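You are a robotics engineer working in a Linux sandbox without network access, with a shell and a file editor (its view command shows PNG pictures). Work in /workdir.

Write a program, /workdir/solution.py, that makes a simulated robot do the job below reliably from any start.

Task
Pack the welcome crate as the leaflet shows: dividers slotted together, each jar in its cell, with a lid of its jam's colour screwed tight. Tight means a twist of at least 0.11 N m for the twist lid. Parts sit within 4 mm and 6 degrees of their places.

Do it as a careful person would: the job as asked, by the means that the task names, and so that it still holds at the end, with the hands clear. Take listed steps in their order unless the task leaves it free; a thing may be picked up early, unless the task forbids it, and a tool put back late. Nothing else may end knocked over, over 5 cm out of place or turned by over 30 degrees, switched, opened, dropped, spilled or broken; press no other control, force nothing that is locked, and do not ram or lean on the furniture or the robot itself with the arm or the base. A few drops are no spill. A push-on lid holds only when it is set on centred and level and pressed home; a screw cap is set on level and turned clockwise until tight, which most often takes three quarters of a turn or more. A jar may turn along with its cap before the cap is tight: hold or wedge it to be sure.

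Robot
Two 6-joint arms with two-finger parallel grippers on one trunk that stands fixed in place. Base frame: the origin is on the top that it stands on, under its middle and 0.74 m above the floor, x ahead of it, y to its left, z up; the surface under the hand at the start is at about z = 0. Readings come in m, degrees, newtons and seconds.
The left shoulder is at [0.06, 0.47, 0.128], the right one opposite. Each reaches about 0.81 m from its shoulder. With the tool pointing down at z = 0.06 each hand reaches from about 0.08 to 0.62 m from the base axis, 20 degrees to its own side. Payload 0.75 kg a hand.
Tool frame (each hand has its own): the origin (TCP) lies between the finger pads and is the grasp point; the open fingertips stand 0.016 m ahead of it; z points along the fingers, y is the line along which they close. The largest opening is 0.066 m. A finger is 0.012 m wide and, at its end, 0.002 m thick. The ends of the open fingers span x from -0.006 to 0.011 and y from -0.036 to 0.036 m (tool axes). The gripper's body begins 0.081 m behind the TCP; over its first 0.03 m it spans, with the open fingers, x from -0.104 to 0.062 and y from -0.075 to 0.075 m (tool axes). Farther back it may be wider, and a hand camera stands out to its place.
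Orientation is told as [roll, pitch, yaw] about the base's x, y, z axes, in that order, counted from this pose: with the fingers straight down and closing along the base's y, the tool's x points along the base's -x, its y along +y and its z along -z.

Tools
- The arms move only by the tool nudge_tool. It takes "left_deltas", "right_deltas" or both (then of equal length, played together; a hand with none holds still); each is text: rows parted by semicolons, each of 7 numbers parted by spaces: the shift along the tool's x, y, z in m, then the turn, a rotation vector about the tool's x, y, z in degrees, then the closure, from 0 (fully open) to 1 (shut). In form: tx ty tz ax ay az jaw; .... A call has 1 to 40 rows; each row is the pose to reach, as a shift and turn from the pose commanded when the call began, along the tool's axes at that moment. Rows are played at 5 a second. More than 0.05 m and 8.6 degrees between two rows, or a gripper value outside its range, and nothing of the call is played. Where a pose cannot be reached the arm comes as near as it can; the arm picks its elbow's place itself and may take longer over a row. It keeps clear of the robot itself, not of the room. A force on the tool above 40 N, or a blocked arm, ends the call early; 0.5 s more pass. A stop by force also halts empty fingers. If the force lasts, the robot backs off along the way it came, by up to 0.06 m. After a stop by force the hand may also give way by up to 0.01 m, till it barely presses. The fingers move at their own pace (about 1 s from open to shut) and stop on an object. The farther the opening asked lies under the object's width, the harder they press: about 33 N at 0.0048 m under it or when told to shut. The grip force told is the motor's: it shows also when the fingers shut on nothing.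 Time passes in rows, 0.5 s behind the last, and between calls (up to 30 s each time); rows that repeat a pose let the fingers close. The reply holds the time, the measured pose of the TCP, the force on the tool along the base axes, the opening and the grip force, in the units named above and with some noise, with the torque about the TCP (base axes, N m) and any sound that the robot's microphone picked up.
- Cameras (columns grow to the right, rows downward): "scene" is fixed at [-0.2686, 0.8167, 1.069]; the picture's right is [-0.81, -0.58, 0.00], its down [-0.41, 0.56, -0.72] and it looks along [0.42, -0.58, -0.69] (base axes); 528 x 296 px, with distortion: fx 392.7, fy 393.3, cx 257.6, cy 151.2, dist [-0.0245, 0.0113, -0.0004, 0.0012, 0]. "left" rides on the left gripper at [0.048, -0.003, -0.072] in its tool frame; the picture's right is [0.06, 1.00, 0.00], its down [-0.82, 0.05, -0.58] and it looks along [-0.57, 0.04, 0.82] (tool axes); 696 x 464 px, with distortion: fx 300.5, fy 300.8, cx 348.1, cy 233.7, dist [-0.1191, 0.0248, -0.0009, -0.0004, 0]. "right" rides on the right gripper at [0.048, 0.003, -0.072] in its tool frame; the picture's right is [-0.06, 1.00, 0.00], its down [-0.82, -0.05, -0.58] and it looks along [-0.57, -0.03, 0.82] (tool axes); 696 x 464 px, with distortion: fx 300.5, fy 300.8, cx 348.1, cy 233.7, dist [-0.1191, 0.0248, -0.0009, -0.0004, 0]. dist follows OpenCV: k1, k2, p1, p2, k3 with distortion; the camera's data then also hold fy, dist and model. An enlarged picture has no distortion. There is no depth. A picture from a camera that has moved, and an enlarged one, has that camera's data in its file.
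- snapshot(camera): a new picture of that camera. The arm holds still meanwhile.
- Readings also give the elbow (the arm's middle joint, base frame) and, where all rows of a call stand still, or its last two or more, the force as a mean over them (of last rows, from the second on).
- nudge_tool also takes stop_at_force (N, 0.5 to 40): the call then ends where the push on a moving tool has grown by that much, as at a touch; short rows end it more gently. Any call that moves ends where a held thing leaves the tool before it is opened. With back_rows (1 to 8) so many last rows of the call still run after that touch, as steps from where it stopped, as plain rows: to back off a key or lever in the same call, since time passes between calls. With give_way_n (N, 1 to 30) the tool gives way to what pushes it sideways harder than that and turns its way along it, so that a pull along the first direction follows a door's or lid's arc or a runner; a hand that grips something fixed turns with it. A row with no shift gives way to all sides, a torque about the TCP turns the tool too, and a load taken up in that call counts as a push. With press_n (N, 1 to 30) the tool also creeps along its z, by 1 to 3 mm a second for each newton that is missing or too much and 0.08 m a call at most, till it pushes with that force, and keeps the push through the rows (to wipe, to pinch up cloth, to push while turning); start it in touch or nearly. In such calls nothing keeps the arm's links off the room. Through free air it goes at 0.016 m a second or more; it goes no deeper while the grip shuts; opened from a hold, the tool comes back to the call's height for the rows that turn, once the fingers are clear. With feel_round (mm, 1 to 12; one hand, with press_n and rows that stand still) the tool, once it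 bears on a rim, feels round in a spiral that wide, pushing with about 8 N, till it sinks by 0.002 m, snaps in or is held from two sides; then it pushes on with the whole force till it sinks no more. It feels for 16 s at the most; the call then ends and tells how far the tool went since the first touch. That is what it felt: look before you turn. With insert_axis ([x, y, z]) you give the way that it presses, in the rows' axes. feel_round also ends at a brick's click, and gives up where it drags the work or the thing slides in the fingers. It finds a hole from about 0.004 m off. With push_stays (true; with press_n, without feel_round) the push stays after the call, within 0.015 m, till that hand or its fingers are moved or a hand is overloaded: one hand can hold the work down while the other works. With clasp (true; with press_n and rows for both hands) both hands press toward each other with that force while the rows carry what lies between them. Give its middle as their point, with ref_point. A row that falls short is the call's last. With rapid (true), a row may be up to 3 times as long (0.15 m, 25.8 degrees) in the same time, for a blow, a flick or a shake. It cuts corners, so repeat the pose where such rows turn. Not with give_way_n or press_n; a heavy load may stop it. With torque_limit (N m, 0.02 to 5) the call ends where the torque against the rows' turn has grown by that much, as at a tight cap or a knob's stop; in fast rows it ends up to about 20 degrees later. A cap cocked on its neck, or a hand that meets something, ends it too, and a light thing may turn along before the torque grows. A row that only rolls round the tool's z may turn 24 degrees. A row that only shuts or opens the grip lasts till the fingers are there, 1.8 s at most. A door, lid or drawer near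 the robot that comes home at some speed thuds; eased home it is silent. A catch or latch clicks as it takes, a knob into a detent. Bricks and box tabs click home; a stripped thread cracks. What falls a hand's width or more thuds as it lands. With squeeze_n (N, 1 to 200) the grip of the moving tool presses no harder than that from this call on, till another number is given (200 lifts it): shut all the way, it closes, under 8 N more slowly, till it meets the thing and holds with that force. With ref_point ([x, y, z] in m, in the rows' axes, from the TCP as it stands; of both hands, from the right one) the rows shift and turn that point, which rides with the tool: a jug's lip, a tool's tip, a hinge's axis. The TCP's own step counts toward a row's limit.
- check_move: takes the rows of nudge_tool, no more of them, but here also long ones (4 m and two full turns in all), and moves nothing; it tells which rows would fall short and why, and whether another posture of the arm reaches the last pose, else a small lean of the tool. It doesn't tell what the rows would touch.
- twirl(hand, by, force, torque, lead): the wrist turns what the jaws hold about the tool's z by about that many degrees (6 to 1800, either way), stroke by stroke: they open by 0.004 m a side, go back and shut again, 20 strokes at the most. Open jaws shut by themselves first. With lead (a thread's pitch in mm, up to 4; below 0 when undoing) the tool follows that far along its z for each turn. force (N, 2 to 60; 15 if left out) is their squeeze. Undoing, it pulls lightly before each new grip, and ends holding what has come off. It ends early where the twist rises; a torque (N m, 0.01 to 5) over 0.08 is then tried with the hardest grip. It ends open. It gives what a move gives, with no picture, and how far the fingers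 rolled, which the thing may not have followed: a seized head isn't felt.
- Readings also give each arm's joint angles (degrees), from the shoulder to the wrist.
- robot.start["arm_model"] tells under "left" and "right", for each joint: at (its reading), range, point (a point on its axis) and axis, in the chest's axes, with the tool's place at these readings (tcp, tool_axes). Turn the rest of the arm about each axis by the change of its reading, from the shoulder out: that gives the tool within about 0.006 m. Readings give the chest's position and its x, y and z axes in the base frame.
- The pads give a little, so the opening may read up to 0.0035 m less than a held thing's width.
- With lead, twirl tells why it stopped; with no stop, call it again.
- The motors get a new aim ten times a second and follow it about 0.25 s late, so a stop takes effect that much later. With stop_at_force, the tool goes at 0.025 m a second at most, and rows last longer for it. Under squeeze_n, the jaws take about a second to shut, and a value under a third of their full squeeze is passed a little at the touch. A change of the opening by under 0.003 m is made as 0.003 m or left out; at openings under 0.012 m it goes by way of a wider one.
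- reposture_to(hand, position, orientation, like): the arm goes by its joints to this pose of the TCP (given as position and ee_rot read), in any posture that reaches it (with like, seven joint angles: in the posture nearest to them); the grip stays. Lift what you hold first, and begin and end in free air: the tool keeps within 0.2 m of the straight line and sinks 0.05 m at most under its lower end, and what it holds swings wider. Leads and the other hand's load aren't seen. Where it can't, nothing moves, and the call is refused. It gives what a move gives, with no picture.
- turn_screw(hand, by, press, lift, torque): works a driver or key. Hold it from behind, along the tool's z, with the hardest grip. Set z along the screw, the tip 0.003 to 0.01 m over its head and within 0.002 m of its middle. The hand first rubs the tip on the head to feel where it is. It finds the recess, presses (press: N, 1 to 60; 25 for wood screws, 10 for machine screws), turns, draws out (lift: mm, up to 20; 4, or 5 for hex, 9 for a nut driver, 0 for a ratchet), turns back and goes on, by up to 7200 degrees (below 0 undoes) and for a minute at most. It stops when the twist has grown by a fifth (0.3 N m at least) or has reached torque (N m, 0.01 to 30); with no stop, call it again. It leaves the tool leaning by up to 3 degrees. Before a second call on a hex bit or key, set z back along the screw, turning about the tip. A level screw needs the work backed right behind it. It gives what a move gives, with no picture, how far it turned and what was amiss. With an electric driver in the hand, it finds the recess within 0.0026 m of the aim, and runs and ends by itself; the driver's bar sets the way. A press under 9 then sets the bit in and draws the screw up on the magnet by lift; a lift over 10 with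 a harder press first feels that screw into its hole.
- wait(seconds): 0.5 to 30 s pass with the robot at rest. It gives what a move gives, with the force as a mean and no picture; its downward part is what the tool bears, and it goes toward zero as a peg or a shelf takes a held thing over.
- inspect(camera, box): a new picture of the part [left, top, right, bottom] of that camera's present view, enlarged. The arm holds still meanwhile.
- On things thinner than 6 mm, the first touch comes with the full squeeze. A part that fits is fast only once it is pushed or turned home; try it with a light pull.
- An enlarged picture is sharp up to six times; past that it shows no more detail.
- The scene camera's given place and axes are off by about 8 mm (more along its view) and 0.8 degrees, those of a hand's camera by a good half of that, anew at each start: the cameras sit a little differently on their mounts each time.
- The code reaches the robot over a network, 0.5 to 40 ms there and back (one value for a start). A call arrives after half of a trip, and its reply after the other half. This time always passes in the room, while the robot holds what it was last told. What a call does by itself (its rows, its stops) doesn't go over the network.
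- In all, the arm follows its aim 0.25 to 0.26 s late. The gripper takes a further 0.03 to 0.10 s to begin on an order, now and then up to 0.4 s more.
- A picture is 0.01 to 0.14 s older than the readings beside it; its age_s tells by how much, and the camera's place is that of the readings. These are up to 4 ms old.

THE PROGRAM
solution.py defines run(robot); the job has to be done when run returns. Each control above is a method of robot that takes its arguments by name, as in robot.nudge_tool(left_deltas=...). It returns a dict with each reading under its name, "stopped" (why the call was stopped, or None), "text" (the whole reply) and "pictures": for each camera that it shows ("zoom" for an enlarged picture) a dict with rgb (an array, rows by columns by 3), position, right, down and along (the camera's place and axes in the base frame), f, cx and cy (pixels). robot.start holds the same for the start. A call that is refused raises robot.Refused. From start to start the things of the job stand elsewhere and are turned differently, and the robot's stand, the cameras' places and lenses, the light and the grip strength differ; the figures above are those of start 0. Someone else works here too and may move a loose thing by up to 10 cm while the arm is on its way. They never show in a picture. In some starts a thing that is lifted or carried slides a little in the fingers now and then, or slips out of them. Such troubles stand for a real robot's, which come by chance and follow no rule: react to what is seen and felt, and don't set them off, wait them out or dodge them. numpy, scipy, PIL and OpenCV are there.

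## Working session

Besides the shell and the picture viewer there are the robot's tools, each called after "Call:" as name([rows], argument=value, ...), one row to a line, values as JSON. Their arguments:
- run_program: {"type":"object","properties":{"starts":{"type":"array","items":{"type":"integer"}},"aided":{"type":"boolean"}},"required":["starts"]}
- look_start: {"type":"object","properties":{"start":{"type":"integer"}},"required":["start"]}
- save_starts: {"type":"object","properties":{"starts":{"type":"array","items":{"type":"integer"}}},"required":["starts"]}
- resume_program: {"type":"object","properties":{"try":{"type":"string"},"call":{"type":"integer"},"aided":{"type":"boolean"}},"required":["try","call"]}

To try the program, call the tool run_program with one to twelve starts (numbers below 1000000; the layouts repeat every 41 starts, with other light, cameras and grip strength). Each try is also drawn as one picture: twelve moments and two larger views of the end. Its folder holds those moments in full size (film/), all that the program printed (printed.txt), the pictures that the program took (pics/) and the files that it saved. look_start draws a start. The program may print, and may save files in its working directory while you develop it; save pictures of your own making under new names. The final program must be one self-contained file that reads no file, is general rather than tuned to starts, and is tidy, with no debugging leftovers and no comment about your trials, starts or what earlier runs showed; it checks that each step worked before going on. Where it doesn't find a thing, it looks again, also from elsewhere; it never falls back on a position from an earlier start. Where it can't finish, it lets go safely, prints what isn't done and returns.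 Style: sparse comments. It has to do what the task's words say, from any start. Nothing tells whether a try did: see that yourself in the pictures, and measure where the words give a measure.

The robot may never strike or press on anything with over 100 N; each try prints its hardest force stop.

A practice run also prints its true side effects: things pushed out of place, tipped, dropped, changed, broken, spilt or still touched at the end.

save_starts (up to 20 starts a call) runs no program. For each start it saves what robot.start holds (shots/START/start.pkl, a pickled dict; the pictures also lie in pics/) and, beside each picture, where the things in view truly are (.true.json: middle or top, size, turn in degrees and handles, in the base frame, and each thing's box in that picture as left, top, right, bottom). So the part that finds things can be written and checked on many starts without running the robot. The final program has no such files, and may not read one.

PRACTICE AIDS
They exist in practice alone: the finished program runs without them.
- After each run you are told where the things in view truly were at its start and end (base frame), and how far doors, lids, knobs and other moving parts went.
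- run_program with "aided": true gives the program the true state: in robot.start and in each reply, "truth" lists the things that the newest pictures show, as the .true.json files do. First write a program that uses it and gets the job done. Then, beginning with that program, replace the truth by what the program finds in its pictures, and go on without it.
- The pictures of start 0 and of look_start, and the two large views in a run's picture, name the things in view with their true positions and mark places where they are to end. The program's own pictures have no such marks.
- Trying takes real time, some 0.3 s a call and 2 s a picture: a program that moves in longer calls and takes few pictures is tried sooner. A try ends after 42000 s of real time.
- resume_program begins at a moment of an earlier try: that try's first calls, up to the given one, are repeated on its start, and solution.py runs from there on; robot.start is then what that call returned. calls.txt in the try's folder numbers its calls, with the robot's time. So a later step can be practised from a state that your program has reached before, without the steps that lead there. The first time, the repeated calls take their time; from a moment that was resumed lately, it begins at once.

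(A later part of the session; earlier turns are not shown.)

```bash
cd /workdir && cat src/00_head* src/10_arm*
```

```text
"""Pack the welcome crate: dividers, jars by colour, then lids screwed tight.

The hand cameras calibrate the arms on the things they see, and every grasp and
insertion is aimed from a fresh picture and checked afterwards.
"""
from copy import copy
from itertools import permutations, product

import cv2
import numpy as np
from scipy.spatial.transform import Rotation

MM = 1e-3
DEG = np.pi / 180
EX, EY, EZ = np.eye(3)


# ---------------------------------------------------------------- geometry

def turn(vector):
    return cv2.Rodrigues(np.asarray(vector, float))[0]


def turn_vector(R):
    axis = np.array([R[2, 1] - R[1, 2], R[0, 2] - R[2, 0], R[1, 0] - R[0, 1]]) / 2
    sine, cosine = norm(axis), (np.trace(R) - 1) / 2
    if cosine < -0.9:
        return Rotation.from_matrix(R).as_rotvec()
    return axis * (np.arctan2(sine, cosine) / sine if sine > 1e-12 else 1)


def rx(a):
    c, s = np.cos(a), np.sin(a)
    return np.array([[1, 0, 0], [0, c, -s], [0, s, c]])


def ry(a):
    c, s = np.cos(a), np.sin(a)
    return np.array([[c, 0, s], [0, 1, 0], [-s, 0, c]])


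def rz(a):
    c, s = np.cos(a), np.sin(a)
    return np.array([[c, -s, 0], [s, c, 0], [0, 0, 1]])


def pose(p=(0, 0, 0), R=np.eye(3)):
    T = np.eye(4)
    T[:3, :3], T[:3, 3] = R, p
    return T


def flat(x, y, yaw=0.0, z=0.0):
    return pose((x, y, z), rz(yaw))


def inverse(T):
    return pose(-T[:3, :3].T @ T[:3, 3], T[:3, :3].T)


def apply(T, points):
    return np.asarray(points) @ T[:3, :3].T + T[:3, 3]


def shifted(T, step):
    return pose(T[:3, 3] + step, T[:3, :3])


def raised(T, height):
    return shifted(T, EZ * height)


def backed(T, distance):
    return shifted(T, -T[:3, 2] * distance)


def nudged(T, twist):
    """T shifted by twist[:3] and turned about its own origin by twist[3:]."""
    return pose(T[:3, 3] + twist[:3], turn(twist[3:]) @ T[:3, :3])


def difference(A, B):
    """The twist that takes B to A."""
    return np.r_[A[:3, 3] - B[:3, 3], turn_vector(A[:3, :3] @ B[:3, :3].T)]


def wrap(angle, period=2 * np.pi):
    return (angle + period / 2) % period - period / 2


def yaw_of(T):
    return np.arctan2(T[1, 0] - T[0, 1], T[0, 0] + T[1, 1])


def tilt_of(T):
    return np.arccos(np.clip(T[2, 2], -1, 1))


def norm(v):
    return np.linalg.norm(v, axis=-1)


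def unit(v):
    return v / (norm(v)[..., None] + 1e-12)


def apart(A, B):
    return norm(A[:2, 3] - B[:2, 3])


def corners(low, high):
    return np.array(list(product(*zip(low, high))), float)


# ---------------------------------------------------------------- arms

UPPER_ARM, UPPER_BEND = np.hypot(0.05955, 0.3), np.arctan2(0.05955, 0.3)
FOREARM, HAND, STRETCH = 0.3, 0.1998, 0.601
TOOL = np.array([[0, 0, 1.], [0, 1, 0], [-1, 0, 0]])
DOWN = np.diag([-1., 1, -1])
JOINT_LOW = np.array([-170, -98, 24, -120, 12, -168]) * DEG
JOINT_HIGH = np.array([170, 66, 172, 120, 121, 168]) * DEG
STIFFNESS = np.array([80, 130, 225, 65, 72, 12.])
STILL = np.array([.04, .06, .05, .1, .1, .1]) * DEG
OPEN = 0.066
TIP = 0.016

# Calibration of an arm: joint offsets, sag of shoulder and elbow, shift of the base,
# the camera's shift and turn on the hand, and the tilt of the base.
OFFSET, SAG, BASE, MOUNT, TILT = slice(0, 6), slice(6, 8), slice(8, 11), slice(11, 17), slice(17, 19)
CALIBRATION_SPREAD = np.r_[np.array([1, .4, .5, 3, 1.5, 3, .4, .6]) * DEG, [1.5 * MM, 1.5 * MM, 1 * MM],
                           [5 * MM] * 3, [0.4 * DEG] * 3, [0.35 * DEG] * 2]


class Trouble(Exception):
    """A step did not work out."""


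class Slipped(Trouble):
    """What the hand held has left it."""


def hand_down(yaw, lean=0.0):
    """Tool axes with the fingers down, leaning by a turn about their closing line."""
    return rz(yaw) @ ry(-lean) @ DOWN


def line(start, goal, step=0.025):
    twist = difference(goal, start)
    count = int(max(norm(twist[:3]) / step, norm(twist[3:]) / (6 * DEG)) + 0.98)
    return [nudged(start, twist * k / count) for k in range(1, count + 1)] or [goal]


def yaw_and_swing(R):
    yaw = yaw_of(R @ DOWN)
    return yaw, turn_vector(rz(-yaw) @ R @ DOWN)


class Arm:
    """One arm. Poses are true ones; joint angles are as the motors read them."""

    def __init__(self, link, name):
        self.link, self.name = link, name
        self.side = 1 if name == "right" else -1
        self.shoulder = np.add(link.start["arm_model"][name]["point"][1],
                               link.start["chest position"])
        self.calibration = np.zeros(len(CALIBRATION_SPREAD))
        self.mount = inverse(self.reading()) @ camera_pose(link.start["pictures"][name])
        self.aim, self.adrift = None, True
        self.jaw = 0.0
        self.empty()

    def empty(self):
        self.held_width, self.load, self.carried = 0.0, 0.0, np.zeros((0, 3))

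    def chain(self, q):
        heading = rz(q[0])
        elbow = self.shoulder + heading @ ry(q[1] + UPPER_BEND)[:, 2] * UPPER_ARM
        forearm = heading @ ry(q[1] + q[2] - np.pi / 2)
        wrist = elbow + forearm[:, 0] * FOREARM
        R = forearm @ rx(q[3]) @ ry(q[4]) @ rx(q[5]) @ TOOL
        return elbow, wrist, pose(wrist + R[:, 2] * HAND, R)

    def forward(self, q):
        return self.chain(q)[2]

    def backward(self, T):
        w = T[:3, 3] - T[:3, 2] * HAND - self.shoulder
        heading, r = np.arctan2(w[1], w[0]), np.hypot(w[0], w[1])
        d = np.hypot(r, w[2])
        c = np.clip((UPPER_ARM ** 2 + d * d - FOREARM ** 2) / (2 * UPPER_ARM * d), -1, 1)
        upper = np.pi / 2 - np.arctan2(w[2], r) - np.arccos(c)
        pitch = np.arctan2(UPPER_ARM * np.cos(upper) - w[2], r - UPPER_ARM * np.sin(upper))
        M = (rz(heading) @ ry(pitch)).T @ T[:3, :3] @ TOOL.T
        return np.array([heading, upper - UPPER_BEND, pitch + np.pi / 2 - upper + UPPER_BEND,
                         np.arctan2(M[1, 0], -M[2, 0]), np.arccos(np.clip(M[0, 0], -1, 1)),
                         np.arctan2(M[0, 1], M[0, 2])])

    def jacobian(self, q):
        T = self.forward(q)
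        return np.array([difference(self.forward(q + d), T) / 1e-6 for d in np.eye(6) * 1e-6]).T

    def joint_error(self, q, calibration):
        fore = np.sin(q[1] + q[2])
        upper = np.sin(q[1] + UPPER_BEND)
        error = calibration[OFFSET].copy()
        error[1:3] += calibration[SAG] * [0.55 * upper + 0.45 * fore - 0.7, fore - 0.9]
        return error

    def footing(self, calibration):
        """The move from where the base is said to be to where it is."""
        foot, R = self.shoulder * [1, 1, 0], turn([*calibration[TILT], 0])
        return pose(foot - R @ foot + calibration[BASE], R)

    def hand_at(self, q, calibration=None):
        c = self.calibration if calibration is None else calibration
        return self.footing(c) @ self.forward(q + self.joint_error(q, c))

    def camera_on_hand(self, calibration=None):
        return nudged(self.mount, (self.calibration if calibration is None else calibration)[MOUNT])

    def camera_at(self, q, calibration=None):
        return self.hand_at(q, calibration) @ self.camera_on_hand(calibration)

    def camera_slope(self, q):
        """How the camera's pose at q follows each entry of the calibration."""
        camera = self.camera_at(q)
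        return np.array([difference(self.camera_at(q, self.calibration + d), camera) / 1e-6
                         for d in np.eye(len(self.calibration)) * 1e-6]).T

    def joints_for(self, T):
        q = self.backward(inverse(self.footing(self.calibration)) @ T)
        return q - self.joint_error(q, self.calibration)

    def margin(self, T):
        """The least angle that any joint has left at T; negative when out of reach."""
        q = self.joints_for(T)
        return min((q - JOINT_LOW).min(), (JOINT_HIGH - q).min())

    def slack(self, wrists):
        return STRETCH - norm(wrists - self.shoulder)

    def heading(self, point):
        return np.arctan2(point[1] - self.shoulder[1], point[0] - self.shoulder[0])

    def value(self, key):
        return self.link.last[f"{self.name}_{key}"]

    def reading(self):
        R = Rotation.from_euler("xyz", self.value("ee_rot"), degrees=True).as_matrix()
        return pose(self.value("position"), R @ DOWN)

    @property
    def q(self):
        return self.backward(self.reading())

    @property
    def hand(self):
        return self.hand_at(self.q)

    @property
    def width(self):
        return self.value("grip_width")

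    def yield_under(self, q, force):
        """How far the joints' aims must lead for the hand to push with this force."""
        return self.jacobian(q)[:3].T @ force / STIFFNESS

    def aim_for(self, q, step, force=None):
        """The aim that brings the joints to q against friction, after the given step."""
        reach = norm((self.forward(q)[:3, 3] - self.shoulder)[:2])
        rising = np.array([-.15, .15, -.15, -.25, -.25, -.2]) * DEG
        falling = np.array([.17, .3 + 4.8 * reach, .8, .25, .25, .25]) * DEG
        aim = q - (rising + falling) / 2 + (falling - rising) / 2 * np.tanh(step / STILL / 2)
        force = EZ * self.load + (0 if force is None else force)
        return aim + self.yield_under(q, force) if force.any() else aim

    def resync(self, T=None):
        """Go by the joints to a pose in free air, which makes the commanded pose known."""
        q = self.q if T is None else self.joints_for(T)
        aim = self.forward(self.aim_for(q, q - self.q))
        like = np.insert(self.backward(aim) / DEG * [self.side, 1, 1, self.side, 1, self.side], 2, 0)
        angles = Rotation.from_matrix(aim[:3, :3] @ DOWN).as_euler("xyz", degrees=True)
        self.link.call("reposture_to", hand=self.name, position=aim[:3, 3].tolist(),
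                       orientation=angles.tolist(), like=like.tolist())
        self.aim, self.adrift = aim, False

    def rows(self, poses):
        steps = [inverse(self.aim) @ T for T in poses]
        rows = [[*S[:3, 3], *turn_vector(S[:3, :3]) / DEG, self.jaw] for S in steps]
        return {f"{self.name}_deltas": ";".join(" ".join(f"{x:.6f}" for x in row) for row in rows)}

    def may_follow(self, poses):
        """Whether the robot would let the hand go this way."""
        poses = [self.forward(self.joints_for(T)) for T in poses[::-1 - len(poses) // 40][::-1]]
        return "would fall short" not in self.link.call("check_move", **self.rows(poses))["text"]

    def play(self, aims, **options):
        """Send the joints through these aims, a row for each. False if that was cut short."""
        poses, before = [], self.backward(self.aim)
        for aim in aims:
            step = difference(self.forward(aim), self.forward(before))
            count = int(max(norm(step[:3]) / 0.044, norm(step[3:]) / (7.8 * DEG))) + 1
            poses += [self.forward(before + (aim - before) * k / count) for k in range(1, count + 1)]
            before = aim
        for first in range(0, len(poses), 40):
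            part = poses[first:first + 40]
            reply = self.link.call("nudge_tool", **self.rows(part), **options)
            cut_short = bool(reply["stopped"]) or "hand out of reach" in reply["text"]
            if cut_short:
                note("CUT", [l for l in reply["text"].split("\n") if "stopped" in l or "of reach" in l], self.hand[:3, 3] * 1e3)  #D
            self.aim = self.forward(self.aim_for(self.q, np.zeros(6))) if cut_short else part[-1]
            self.adrift |= cut_short
            if self.width < self.held_width * 0.6:
                self.empty()
                raise Slipped("it slipped out of the fingers")
            if cut_short:
                return False
        return True

    def follow(self, poses, force=None, **options):
        aims, before = [], self.q
        for T in poses:
            q = self.joints_for(T)
            aims.append(self.aim_for(q, q - before, force))
            before = q
        return self.play(aims, **options)

    def press(self, poses, force):
        """Follow the poses while bearing down with this force, turning clockwise if at all."""
        aims = []
        for q in map(self.joints_for, poses):
            step = np.linalg.solve(self.jacobian(q), [0, 0, -2 * MM, 0, 0, -DEG])
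            aims.append(self.aim_for(q, step, -EZ * force))
        return self.play(aims)

    def twist(self):
        """The clockwise torque of the wrist, from its reading and from how far it trails."""
        lag = self.backward(self.aim)[5] - self.q[5]
        return (self.value("ft_torque")[2] + lag * STIFFNESS[5]) / 2

    def arc(self, start, goal):
        """Poses from start to goal, swinging round the shoulder."""
        def polar(T):
            heading = self.heading(T[:3, 3])
            yaw, swing = yaw_and_swing(T[:3, :3])
            roll = self.joints_for(T)[5]
            return np.r_[heading, norm((T[:3, 3] - self.shoulder)[:2]), T[2, 3],
                         wrap(yaw - heading + roll) - roll, swing]
        a, b = polar(start), polar(goal)
        d = np.abs(b - a)
        count = int(max(np.hypot(d[0] * max(a[1], b[1]), norm(d[1:3])) / 0.03,
                        (abs(b[0] + b[3] - a[0] - a[3]) + norm(d[4:])) / (7 * DEG),
                        d[3] / (10 * DEG))) + 1
        poses = []
        for t in np.arange(1, count + 3) / (count + 2):
            v = a + (b - a) * (0.6 * t + 0.2 * (1 - np.cos(np.pi * t)))
            place = self.shoulder * [1, 1, 0] + rz(v[0]) @ [v[1], 0, v[2]]
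            poses.append(pose(place, rz(v[0] + v[3]) @ turn(v[4:]) @ DOWN))
        return poses

    def settle(self, goal, across=0.6 * MM, upright=1.0 * MM, tries=6):
        """Correct until the hand is at goal; a joint that stays short gets more lead."""
        target, lead, before = self.joints_for(goal), np.zeros(6), np.zeros(6)
        for _ in range(tries):
            error, step = difference(goal, self.hand), target - self.q
            if norm(error[:2]) < across and abs(error[2]) < upright and norm(error[3:]) < 0.5 * DEG:
                break
            lead, before = np.where(step * before > 0, np.clip(lead + step, -DEG, DEG), 0), step
            if not self.play([self.aim_for(target, step) + lead] * 2):
                break
        return difference(goal, self.hand)[:3]

    def grip(self, opening, **options):
        """Open or shut the fingers, the hand resting where it is."""
        self.jaw = float(np.clip(1 - opening / OPEN, 0, 1))
        self.play([self.aim_for(self.q, np.zeros(6))] * 5, **options)
        for _ in range(4):
            before = self.width
            self.link.call("wait", seconds=0.5)
            if abs(self.width - before) < 0.3 * MM:
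                break


class Link:
    """The robot, with its latest readings kept."""

    def __init__(self, robot):
        self.robot, self.start, self.last = robot, robot.start, robot.start

    def call(self, name, **arguments):
        try:
            reply = getattr(self.robot, name)(**arguments)
        except self.robot.Refused as refusal:
            raise Trouble(f"{name} was refused: {refusal}") from None
        if "left_position" in reply:
            self.last = reply
        return reply


def camera_pose(picture):
    axes = np.array([picture["right"], picture["down"], picture["along"]], float).T
    u, _, v = np.linalg.svd(axes)
    return pose(picture["position"], u @ v)
```

```bash
cd /workdir && cat src/20_view* src/30_shapes* src/40_finding*
```

```text
# ---------------------------------------------------------------- pictures

# Cross sections of a finger: z, x from, x to, and y from, y to beyond the half opening.
FINGER = np.array([[16, -1.7, 8.35, 0, 2.3], [0, -6.9, 11.3, 1.5, 9.5], [-20, -20, 15, 3, 21],
                   [-38, -27, 23, 4, 28], [-50, -30, 30, 5, 32], [-62, -29, 28, 5, 32],
                   [-80, -25, 24, 5, 32]]) * MM


# Hue from, hue to, least saturation, least brightness, and a typical colour.
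COLOURS = {"table": (195, 235, .2, .12, (60, 100, 150)),
           "damson": (245, 315, .3, .08, (125, 60, 175)),
           "gooseberry": (56, 172, .26, .12, (50, 150, 70)),
           "marmalade": (8, 46, .45, .3, (225, 125, 40)),
           "wood": (12, 52, .14, .18, (190, 160, 110)),
           "brown": (8, 34, .35, .13, (130, 80, 40))}
JAMS = ("damson", "gooseberry", "marmalade")


def ramp(x, middle, width):
    return np.clip((x - middle) / width + 0.5, 0, 1)


def finger_sections(opening):
    return np.array([[[(x, side * (opening / 2 + y), z) for x in (x0, x1) for y in (y0, y1)]
                      for z, x0, x1, y0, y1 in FINGER] for side in (1, -1)])


class View:
    """A picture with its camera. A hand camera's pose follows its arm's calibration."""

    def __init__(self, picture, arm=None):
        self.picture, self.rgb = picture, np.ascontiguousarray(picture["rgb"])
        self.size = np.array(self.rgb.shape[1::-1])
        self.focal = np.array([picture["f"], picture.get("fy", picture["f"])], float)
        self.centre = np.array([picture["cx"], picture["cy"]], float)
        self.dist = np.array(picture.get("dist", [0] * 5), float)
        self.arm, self.camera = arm, camera_pose(picture)
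        self.smooth = cv2.GaussianBlur(self.rgb.astype(np.float32), (0, 0), 0.7)
        self.open = np.ones(self.rgb.shape[:2], np.uint8)
        self.hsv = cv2.cvtColor(self.smooth / 255, cv2.COLOR_RGB2HSV)
        if arm:
            self.q, self.opening, self.carried = arm.q, arm.width, arm.carried
            self.refresh()

    def refresh(self):
        self.camera = self.arm.camera_at(self.q)
        self.hand = self.arm.hand_at(self.q)
        hidden = np.zeros_like(self.open)
        for finger in finger_sections(self.opening):
            for k in range(len(finger) - 1):
                self.fill(hidden, apply(self.hand, finger[k:k + 2].reshape(-1, 3)))
        for side in (1, -1):
            base = corners((-0.02, self.opening / 2 + 0.012, -0.08), (0.017, self.opening / 2 + 0.056, -0.042))
            self.fill(hidden, apply(self.hand, base * [1, side, 1]))
        self.open = 1 - cv2.dilate(hidden, np.ones((7, 7), np.uint8))
        if len(self.carried):
            self.fill(hidden, apply(self.hand, self.carried))
        self.clear = self.open * (1 - cv2.dilate(hidden, np.ones((25, 25), np.uint8))) if len(self.carried) else self.open

    def moved_to(self, hand):
        """The same camera on a hand at another pose, to tell what it would show."""
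        view = copy(self)
        view.camera = hand @ self.arm.camera_on_hand()
        return view

    @property
    def eye(self):
        return self.camera[:3, 3]

    def pixels(self, points):
        c = (np.asarray(points) - self.eye) @ self.camera[:3, :3]
        n = c[..., :2] / np.maximum(c[..., 2:], 1e-3)
        x, y = n[..., 0], n[..., 1]
        r2 = np.minimum(x * x + y * y, 4)
        k1, k2, p1, p2, k3 = self.dist
        skew = np.stack([2 * p1 * x * y + p2 * (r2 + 2 * x * x),
                         p1 * (r2 + 2 * y * y) + 2 * p2 * x * y], -1)
        return (n * (1 + r2 * (k1 + r2 * (k2 + r2 * k3)))[..., None] + skew) * self.focal + self.centre

    def rays(self, pixels):
        n = ((np.asarray(pixels, float) - self.centre) / self.focal).reshape(-1, 1, 2)
        n = cv2.undistortPointsIter(n, np.eye(3), self.dist, None, None, (3, 30, 1e-9))[:, 0]
        return np.c_[n, np.ones(len(n))] @ self.camera[:3, :3].T

    def on_plane(self, pixels, z):
        d = self.rays(pixels)
        return self.eye + d * ((z - self.eye[2]) / np.minimum(d[:, 2], -1e-3))[:, None]

    def at(self, image, pixels):
        """The image at these pixels, zero outside."""
        q = np.clip(pixels, -1e4, 1e4).astype(np.float32)
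        grid = q.reshape(-1, q.shape[-2], 2)
        values = cv2.remap(image, grid, None, cv2.INTER_LINEAR)
        return values.reshape(q.shape[:-1] + image.shape[2:])

    def shows(self, points, mask=None):
        return self.at(self.open if mask is None else mask, self.pixels(points)) > 0

    def fill(self, image, points, value=1):
        hull = cv2.convexHull(np.clip(self.pixels(points) * 16, -1e6, 1e6).astype(np.int32))
        return cv2.fillConvexPoly(image, hull, value, shift=4)

    def likeness(self, name, pixels=None):
        """How well the picture has the named look, from 0 to 1."""
        hsv = self.hsv if pixels is None else self.at(self.hsv, pixels)
        hue, saturation, value = np.moveaxis(hsv, -1, 0)
        if name == "glass":
            return ramp(-saturation, -0.36, 0.2) * ramp(value, 0.3, 0.15)
        if name.startswith("not "):
            return 1 - self.likeness(name[4:], pixels)
        low, high, least, darkest, _ = COLOURS[name]
        return (ramp(hue, low, 6) * ramp(-hue, -high, 6) * ramp(saturation, least, 0.12)
                * ramp(value, darkest, 0.08))

    def contrast(self, name, pixels):
        """A measure, linear in the picture, that steps up where the named thing begins."""
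        rgb = self.at(self.smooth, pixels)
        if name == "rim":
            return -rgb.min(-1)
        if name == "dark":
            return -rgb.mean(-1)
        if name == "ruddy":
            return rgb[..., 0] - 0.6 * rgb[..., 1]
        table, colour = unit(np.array(COLOURS["table"][4])), np.array(COLOURS[name][4])
        return rgb @ unit(colour - table * (colour @ table))


# ---------------------------------------------------------------- shapes

CRATE_HALF, CRATE_HEIGHT, WALL, FLOOR = np.array([98, 67]) * MM, 46 * MM, 8 * MM, 6 * MM
PITCH = 62 * MM
LONG, SHORT, THICK, DIVIDER_HEIGHT = 179 * MM, 117 * MM, 6 * MM, 38 * MM
RACK_PITCH, RACK_FLOOR, RACK_TOP = 40 * MM, 8 * MM, 19 * MM
JAR_RADIUS, JAR_HEIGHT, NECK = 26 * MM, 66 * MM, 21 * MM
MOUTH, JAM = np.array([18.75, 65.7]) * MM, np.array([19.8, 54]) * MM
LID_RADIUS, LID_HEIGHT = 24.5 * MM, 12 * MM


def ring(radius, z, count=48):
    """Points on a level circle, with the directions along it."""
    a = np.arange(count) * 2 * np.pi / count
    c, s, zero = np.cos(a), np.sin(a), np.zeros(count)
    return np.c_[radius * c, radius * s, zero + z], np.c_[-s, c, zero]


def segment(a, b, step):
    a, b = np.asarray(a, float), np.asarray(b, float)
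    count = max(int(norm(b - a) / step), 4)
    t = (np.arange(count)[:, None] + 1) / (count + 1)
    return a + (b - a) * t, np.tile(unit(b - a), (count, 1))


def joined(parts):
    return [np.concatenate(arrays) for arrays in zip(*parts)]


def box_edges(low, high, step):
    c = corners(low, high)
    return joined(segment(c[i], c[i | bit], step) for i in range(8) for bit in (1, 2, 4) if not i & bit)


def silhouette(points, along, hull, eye):
    """The edge points that bound a convex body as seen from eye, with their outward directions."""
    normal = unit(np.cross(along, points - eye))
    side = normal @ (hull - eye).T
    low, high = side.min(1), side.max(1)
    keep = np.minimum(-low, high) < 0.03 * MM
    return points[keep], along[keep], (normal * np.sign(-low - high)[:, None])[keep]


def through_box(eye, points, low, high):
    """Where the lines from eye (at 0) to the points (at 1) enter a box; inf where they miss it."""
    d = points - eye + 1e-12
    a, b = (low - eye) / d, (high - eye) / d
    enter, leave = np.minimum(a, b).max(-1), np.maximum(a, b).min(-1)
    return np.where(enter < leave, enter, np.inf)


def level_with(eye, points, z):
    return eye + (points - eye) * ((z - eye[2]) / (points[:, 2] - eye[2]))[:, None]


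class Shape:
    """How a kind of thing looks.

    Its outline has `colour` inward and `ground` outward of it (mm); `edge` names the contrast
    across it. It is searched for on the plane z = `level`, in steps of `grain`, and has to
    score `least`. It looks the same again after a turn by `period`, or any turn if that is 0.
    """

    def sharp_outline(self, eye):
        return self.outline(eye)

    def confirmed(self, view, T):
        return True


class Lid(Shape):
    kind, ground, level, size, grain, period = "lid", "table", 8 * MM, 45 * MM, 1 * MM, 0
    inward, outward, least = (2, 5, 10, 16), (3, 5, 7), 0.7
    low, high = np.array([[-20, -20, 0], [20, 20, 12]]) * MM

    def __init__(self, colour):
        self.colour = self.edge = colour
        self.edges = joined(ring(r * MM, z * MM) for r, z in ((24.55, 0.3), (24.3, 11.2), (23.4, 12)))

    def outline(self, eye):
        return silhouette(*self.edges, self.edges[0], eye)


class Jar(Shape):
    """An open jar, known by the patch of jam inside its bright rim."""
    kind, ground, level, size, grain, period = "jar", "glass", 62 * MM, 35 * MM, 1 * MM, 0
    inward, outward, least, edge = (1.5, 4, 8), (1, 2), 0.4, "rim"
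    low, high = np.array([[-22, -22, 0], [22, 22, 66]]) * MM

    def __init__(self, colour):
        self.colour = colour

    def arc(self, eye, circle, within):
        points, along = ring(*circle, 64)
        keep = norm(level_with(eye, points, within[1])[:, :2]) < within[0]
        return points[keep], along[keep], np.cross(along, EZ)[keep]

    def outline(self, eye):
        return joined([self.arc(eye, MOUTH, JAM), self.arc(eye, JAM, MOUTH)])

    def sharp_outline(self, eye):
        """Seen steeply, the jam's far edge blurs into the glass of the neck."""
        slanting = norm(eye[:2]) > 0.6 * (eye[2] - JAR_HEIGHT)
        return self.outline(eye) if slanting else self.arc(eye, MOUTH, JAM + [1 * MM, 0])

    def confirmed(self, view, T):
        jam, rim, beyond = (apply(T, ring(r * MM, z * MM)[0]) for r, z in ((8, 59), (19.9, 66), (27, 66)))
        shown = view.shows(rim) & view.shows(beyond)
        jam, rim, beyond = (view.contrast("rim", view.pixels(p))[shown] for p in (jam, rim, beyond))
        return shown.sum() > 12 and np.median(jam - rim) > 35 and np.median(beyond - rim) > 10


class Crate(Shape):
    """The crate, with the places in it that have their divider, jar and lid."""
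    kind, ground, level, size, grain, period = "crate", "not wood", 30 * MM, 170 * MM, 3 * MM, np.pi
    inward, outward, colour, edge = (4, 9, 18), (5, 10, 15), "wood", "wood"
    low, high = np.r_[-CRATE_HALF, 0], np.r_[CRATE_HALF, CRATE_HEIGHT]

    def __init__(self):
        self.edges = box_edges(self.low, self.high, 4 * MM)
        self.dividers, self.jars, self.lids = [], [], []

    @property
    def least(self):
        return 0.45 - 0.01 * len(self.jars + self.lids)

    def outline(self, eye):
        return silhouette(*self.edges, corners(self.low, self.high), eye)


class Divider(Shape):
    kind, colour, edge, period = "divider", "brown", "brown", np.pi

    def __init__(self, length):
        self.length = length
        self.low = np.array([-length / 2, -THICK / 2, 0])
        self.high = np.array([length / 2, THICK / 2, DIVIDER_HEIGHT])

    def outline(self, eye):
        return silhouette(*box_edges(self.low, self.high, 1.2 * MM), corners(self.low, self.high), eye)


class DividerTop(Divider):
    """A divider in the crate, of which only the top face stands out."""
    edge = "ruddy"

    def outline(self, eye):
        points, along = segment(self.high * [-0.85, 0, 1], self.high * [0.85, 0, 1], 2 * MM)
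        return joined((points + side * 2.8 * MM, along, np.tile(side, (len(points), 1))) for side in (EY, -EY))


class Rack(Shape):
    """The stand with the dividers that are still in it; the long one is at +y."""
    kind, ground, level, size, grain, period = "rack", "not brown", 40 * MM, 150 * MM, 2 * MM, 2 * np.pi
    inward, outward, least, colour, edge = (2, 4), (4, 7), 0.5, "brown", "brown"
    low, high = np.array([[-60, -45, 0], [60, 45, 46]]) * MM

    def __init__(self):
        self.holds = {1: LONG, 0: SHORT, -1: SHORT}

    def boxes(self):
        return [(np.array([-length / 2, slot * RACK_PITCH - THICK / 2, RACK_TOP]),
                 np.array([length / 2, slot * RACK_PITCH + THICK / 2, RACK_FLOOR + DIVIDER_HEIGHT]))
                for slot, length in self.holds.items()]

    def outline(self, eye):
        points, along, out = joined(silhouette(*box_edges(*box, 3 * MM), corners(*box), eye)
                                    for box in self.boxes())
        keep = points[:, 2] > RACK_TOP + 2 * MM
        for box in self.boxes():
            keep &= np.isinf(through_box(eye, points + out * 2 * MM, *box))
        return points[keep], along[keep], out[keep]


class Fingers(Shape):
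    """The ends of the open fingers, in the tool frame."""
    kind, edge, period = "fingers", "dark", 2 * np.pi

    def outline(self, eye):
        parts = []
        for finger in finger_sections(OPEN):
            tip, above = finger[:2]
            for a, b in ((tip[0], tip[2]), (tip[3], above[3]), (tip[0], above[0])):
                points, along = segment(a, b, 1 * MM)
                normal = unit(np.cross(along, points - eye))
                parts.append((points, along, normal * np.sign(normal @ (a - finger[:2].mean((0, 1))))[:, None]))
        return joined(parts)


# ---------------------------------------------------------------- finding things

STANDING = np.array([10 * MM, 10 * MM, 6 * MM, 2 * DEG, 2 * DEG, 6 * DEG])
NEARBY = np.array([8 * MM, 8 * MM, 1 * MM, 0.2 * DEG, 0.2 * DEG, 4 * DEG])
SIGHTING_FLOOR = np.array([.25 * MM] * 3 + [.12 * DEG] * 3 + [0.4])
PIXEL_NOISE = 0.7


class Sighting:
    """A shape fitted to the edges of one picture, starting from a guess with some spread."""

    def __init__(self, view, shape, guess, spread, reach, start=None, clear=None):
        self.shape, self.arm, self.q = shape, view.arm, view.q
        self.pose = guess if start is None else start
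        self.seen, self.agrees, self.doubt = 0.0, 0.0, spread
        scale = view.focal[0] / norm(guess[:3, 3] - view.eye)
        reach = max(reach * scale, 3)
        mask = view.open if clear is None else view.open & clear
        for reach in [*np.geomspace(reach, 2.5, int(np.log2(reach)) + 1), 2.5]:
            if not self.find_edges(view, reach, mask):
                self.agrees = 0.0
                return
            for _ in range(3):
                J, miss = self.misses(view)
                weight = 1 / (1 + (miss / max(0.6, reach / 4)) ** 2) / PIXEL_NOISE ** 2
                pull = difference(self.pose, guess) / spread ** 2
                normal = J.T @ (J * weight[:, None]) + np.diag(spread ** -2.0)
                self.pose = nudged(self.pose, -np.linalg.solve(normal, J.T @ (weight * miss) + pull))
        J, miss = self.misses(view)
        self.agrees = np.sum(np.abs(miss) < max(1.0, 0.5 * MM * scale)) / self.tried
        self.doubt = np.sqrt(np.diag(np.linalg.inv(normal)))
        self.relative = inverse(view.camera) @ self.pose
        R = np.linalg.qr(np.c_[J, np.ones(len(J)), miss] * np.sqrt(weight)[:, None], "r")[:7]
        noise = np.linalg.cholesky(np.eye(7) + R[:, :7] * SIGHTING_FLOOR ** 2 @ R[:, :7].T)
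        R = np.linalg.solve(noise, R)
        self.gain, self.rest = R[:, :6], R[:, 7]

    def find_edges(self, view, reach, mask):
        points, along, out = self.shape.sharp_outline(apply(inverse(self.pose), view.eye))
        if len(points) < 10:
            return False
        at, ahead, outside = (view.pixels(apply(self.pose, points + d * 1e-4)) for d in (0, along, out))
        tangent = unit(ahead - at)
        normal = tangent[:, ::-1] * [-1, 1]
        normal *= np.sign((normal * (outside - at)).sum(1))[:, None]
        steps = np.arange(-reach - 1, reach + 1.01, 0.5)
        lines = at[:, None] + normal[:, None] * steps[:, None]
        visible = view.at(mask, lines) > 0
        profile = sum(view.contrast(self.shape.edge, lines + tangent[:, None] * d) for d in (-1.2, 0, 1.2)) / 3
        fall = (profile[:, :-4] - profile[:, 4:]) * (visible[:, :-4] & visible[:, 4:])
        steps = steps[2:-2]
        best = np.clip((fall * (1 - 0.4 * (steps / reach) ** 2)).argmax(1), 1, len(steps) - 2)
        rows = np.arange(len(at))
        a, b, c = (fall[rows, best + k] for k in (-1, 0, 1))
        offset = steps[best] + 0.25 * np.clip((c - a) / np.maximum(2 * b - a - c, 1e-6), -2, 2)
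        shown = visible[rows, best] & visible[rows, best + 4] & visible[:, len(steps) // 2 + 2]
        self.tried, self.seen = shown.sum(), shown.mean()
        if self.tried < 10:
            return False
        good = shown & (b > max(4, 0.25 * np.median(b[shown])))
        self.points, self.normal = points[good], normal[good]
        self.edges = (at + normal * offset[:, None])[good]
        return good.sum() >= 10

    def misses(self, view):
        """How far the outline lies outside the edges found, and how that follows the pose."""
        points = apply(self.pose, self.points)
        at = view.pixels(points + np.r_[[np.zeros(3)], np.eye(3) * 1e-5][:, None])
        miss = ((at - self.edges) * self.normal).sum(-1)
        slope = (miss[1:] - miss[0]).T / 1e-5
        return np.c_[slope, np.cross(points - self.pose[:3, 3], slope)], miss[0]

    def covers(self, view, point):
        eye, point = apply(inverse(self.pose), [view.eye, point])
        return np.isfinite(through_box(eye, point, self.shape.low, self.shape.high))


def match(view, shape, centre, radius, yaws):
    """The best place of a standing shape near centre, by the colours on both sides of its outline."""
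    inner, outer = int(shape.size / shape.grain), int((shape.size + radius) / shape.grain)
    y, x = np.mgrid[-outer:outer + 1, -outer:outer + 1] * shape.grain
    pixels = view.pixels(np.stack([x + centre[0], y + centre[1], 0 * x + shape.level], -1))
    shown = view.at(view.open, pixels) > 0
    maps = [np.where(shown, view.likeness(name, pixels), 0.3).astype(np.float32)
            for name in (shape.colour, shape.ground)]
    best = 0.0, flat(*centre[:2])
    for yaw in yaws:
        eye = apply(inverse(flat(*centre[:2], yaw)), view.eye)
        points, _, out = shape.outline(eye)
        if len(points) < 10:
            continue
        on, off = (level_with(eye, p, shape.level) @ rz(yaw).T for p in (points, points + out * MM))
        score = 1
        for image, depths in zip(maps, (-np.array(shape.inward), np.array(shape.outward))):
            spots = (on + (off - on) * depths[:, None, None]).reshape(-1, 3) / shape.grain
            spots = np.clip(np.round(spots).astype(int) + inner, 0, 2 * inner)
            kernel = np.zeros((2 * inner + 1,) * 2, np.float32)
            np.add.at(kernel, (spots[:, 1], spots[:, 0]), 1 / len(spots))
            score = score * cv2.matchTemplate(image, kernel, cv2.TM_CCORR)
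        _, top, _, spot = cv2.minMaxLoc(score)
        if top > best[0]:
            best = top, flat(*(centre[:2] + (np.array(spot) - outer + inner) * shape.grain), yaw)
    return best


def in_range(view, point, farthest=0.52, steepest=58 * DEG):
    d = view.eye - point
    return (norm(d) < farthest) & (d[..., 2] > norm(d) * np.cos(steepest))


def round_patches(view, shape):
    """The middles of patches that have a round thing's colour and about its size."""
    depth = cv2.distanceTransform((view.likeness(shape.colour) > 0.5) * view.open, cv2.DIST_L2, 5)
    rows, columns = np.nonzero((depth > 4) & (depth >= cv2.dilate(depth, np.ones((15, 15)))))
    found = []
    if len(rows):
        for point, radius in zip(view.on_plane(np.c_[columns, rows], shape.level), depth[rows, columns]):
            radius *= (point - view.eye) @ view.camera[:3, 2] / view.focal[0]
            if 6 * MM < radius < 36 * MM and in_range(view, point) and all(norm(point - p) > 12 * MM for p in found):
                found.append(point)
    return found


def large_patches(view, shape):
    mask = cv2.morphologyEx((view.likeness(shape.colour) > 0.5) * view.open, cv2.MORPH_CLOSE, np.ones((21, 21)))
    _, _, stats, middles = cv2.connectedComponentsWithStats(mask)
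    found = []
    for area, point in zip(stats[1:, 4], view.on_plane(middles, shape.level)[1:]):
        area = area * ((point - view.eye) @ view.camera[:3, 2] / view.focal[0]) ** 2
        if area > (shape.size / 5) ** 2 and in_range(view, point, 0.58, 62 * DEG):
            found.append(point)
    return found


def on_table(view, T, radius):
    around = apply(flat(*T[:2, 3]), ring(radius, 0)[0])
    shown = view.shows(around)
    return shown.sum() > 8 and view.likeness("table", view.pixels(around))[shown].mean() > 0.3


def sight(view, shape, known=()):
    """Every thing of this shape that the picture shows on the table, besides the known sightings."""
    found = []
    for point in large_patches(view, shape) if shape.period else round_patches(view, shape):
        if any(s.covers(view, point) for s in known):
            continue
        if shape.period:
            score, T = match(view, shape, point, 0.075, np.arange(0, shape.period, 7.5 * DEG))
            if score > 0.3:
                score, T = match(view, shape, T[:2, 3], 0.02, yaw_of(T) + np.arange(-6, 7, 2) * DEG)
        else:
            score, T = match(view, shape, point, 0.012, [0])
        if score < shape.least or not on_table(view, T, shape.size * 0.9 if shape.period else 0.045):
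            continue
        sighting = Sighting(view, shape, T, STANDING, 3 * shape.grain)
        sighting.score = score
        if sighting.agrees > 0.65 and sighting.seen > 0.5 and shape.confirmed(view, sighting.pose):
            found.append(sighting)
    found.sort(key=lambda s: -s.score * s.agrees)
    return [s for k, s in enumerate(found) if all(apart(s.pose, t.pose) > 0.04 for t in found[:k])]


def sight_all(view, shapes):
    found = []
    for shape in shapes:
        found += sight(view, shape, found)
    return found
```

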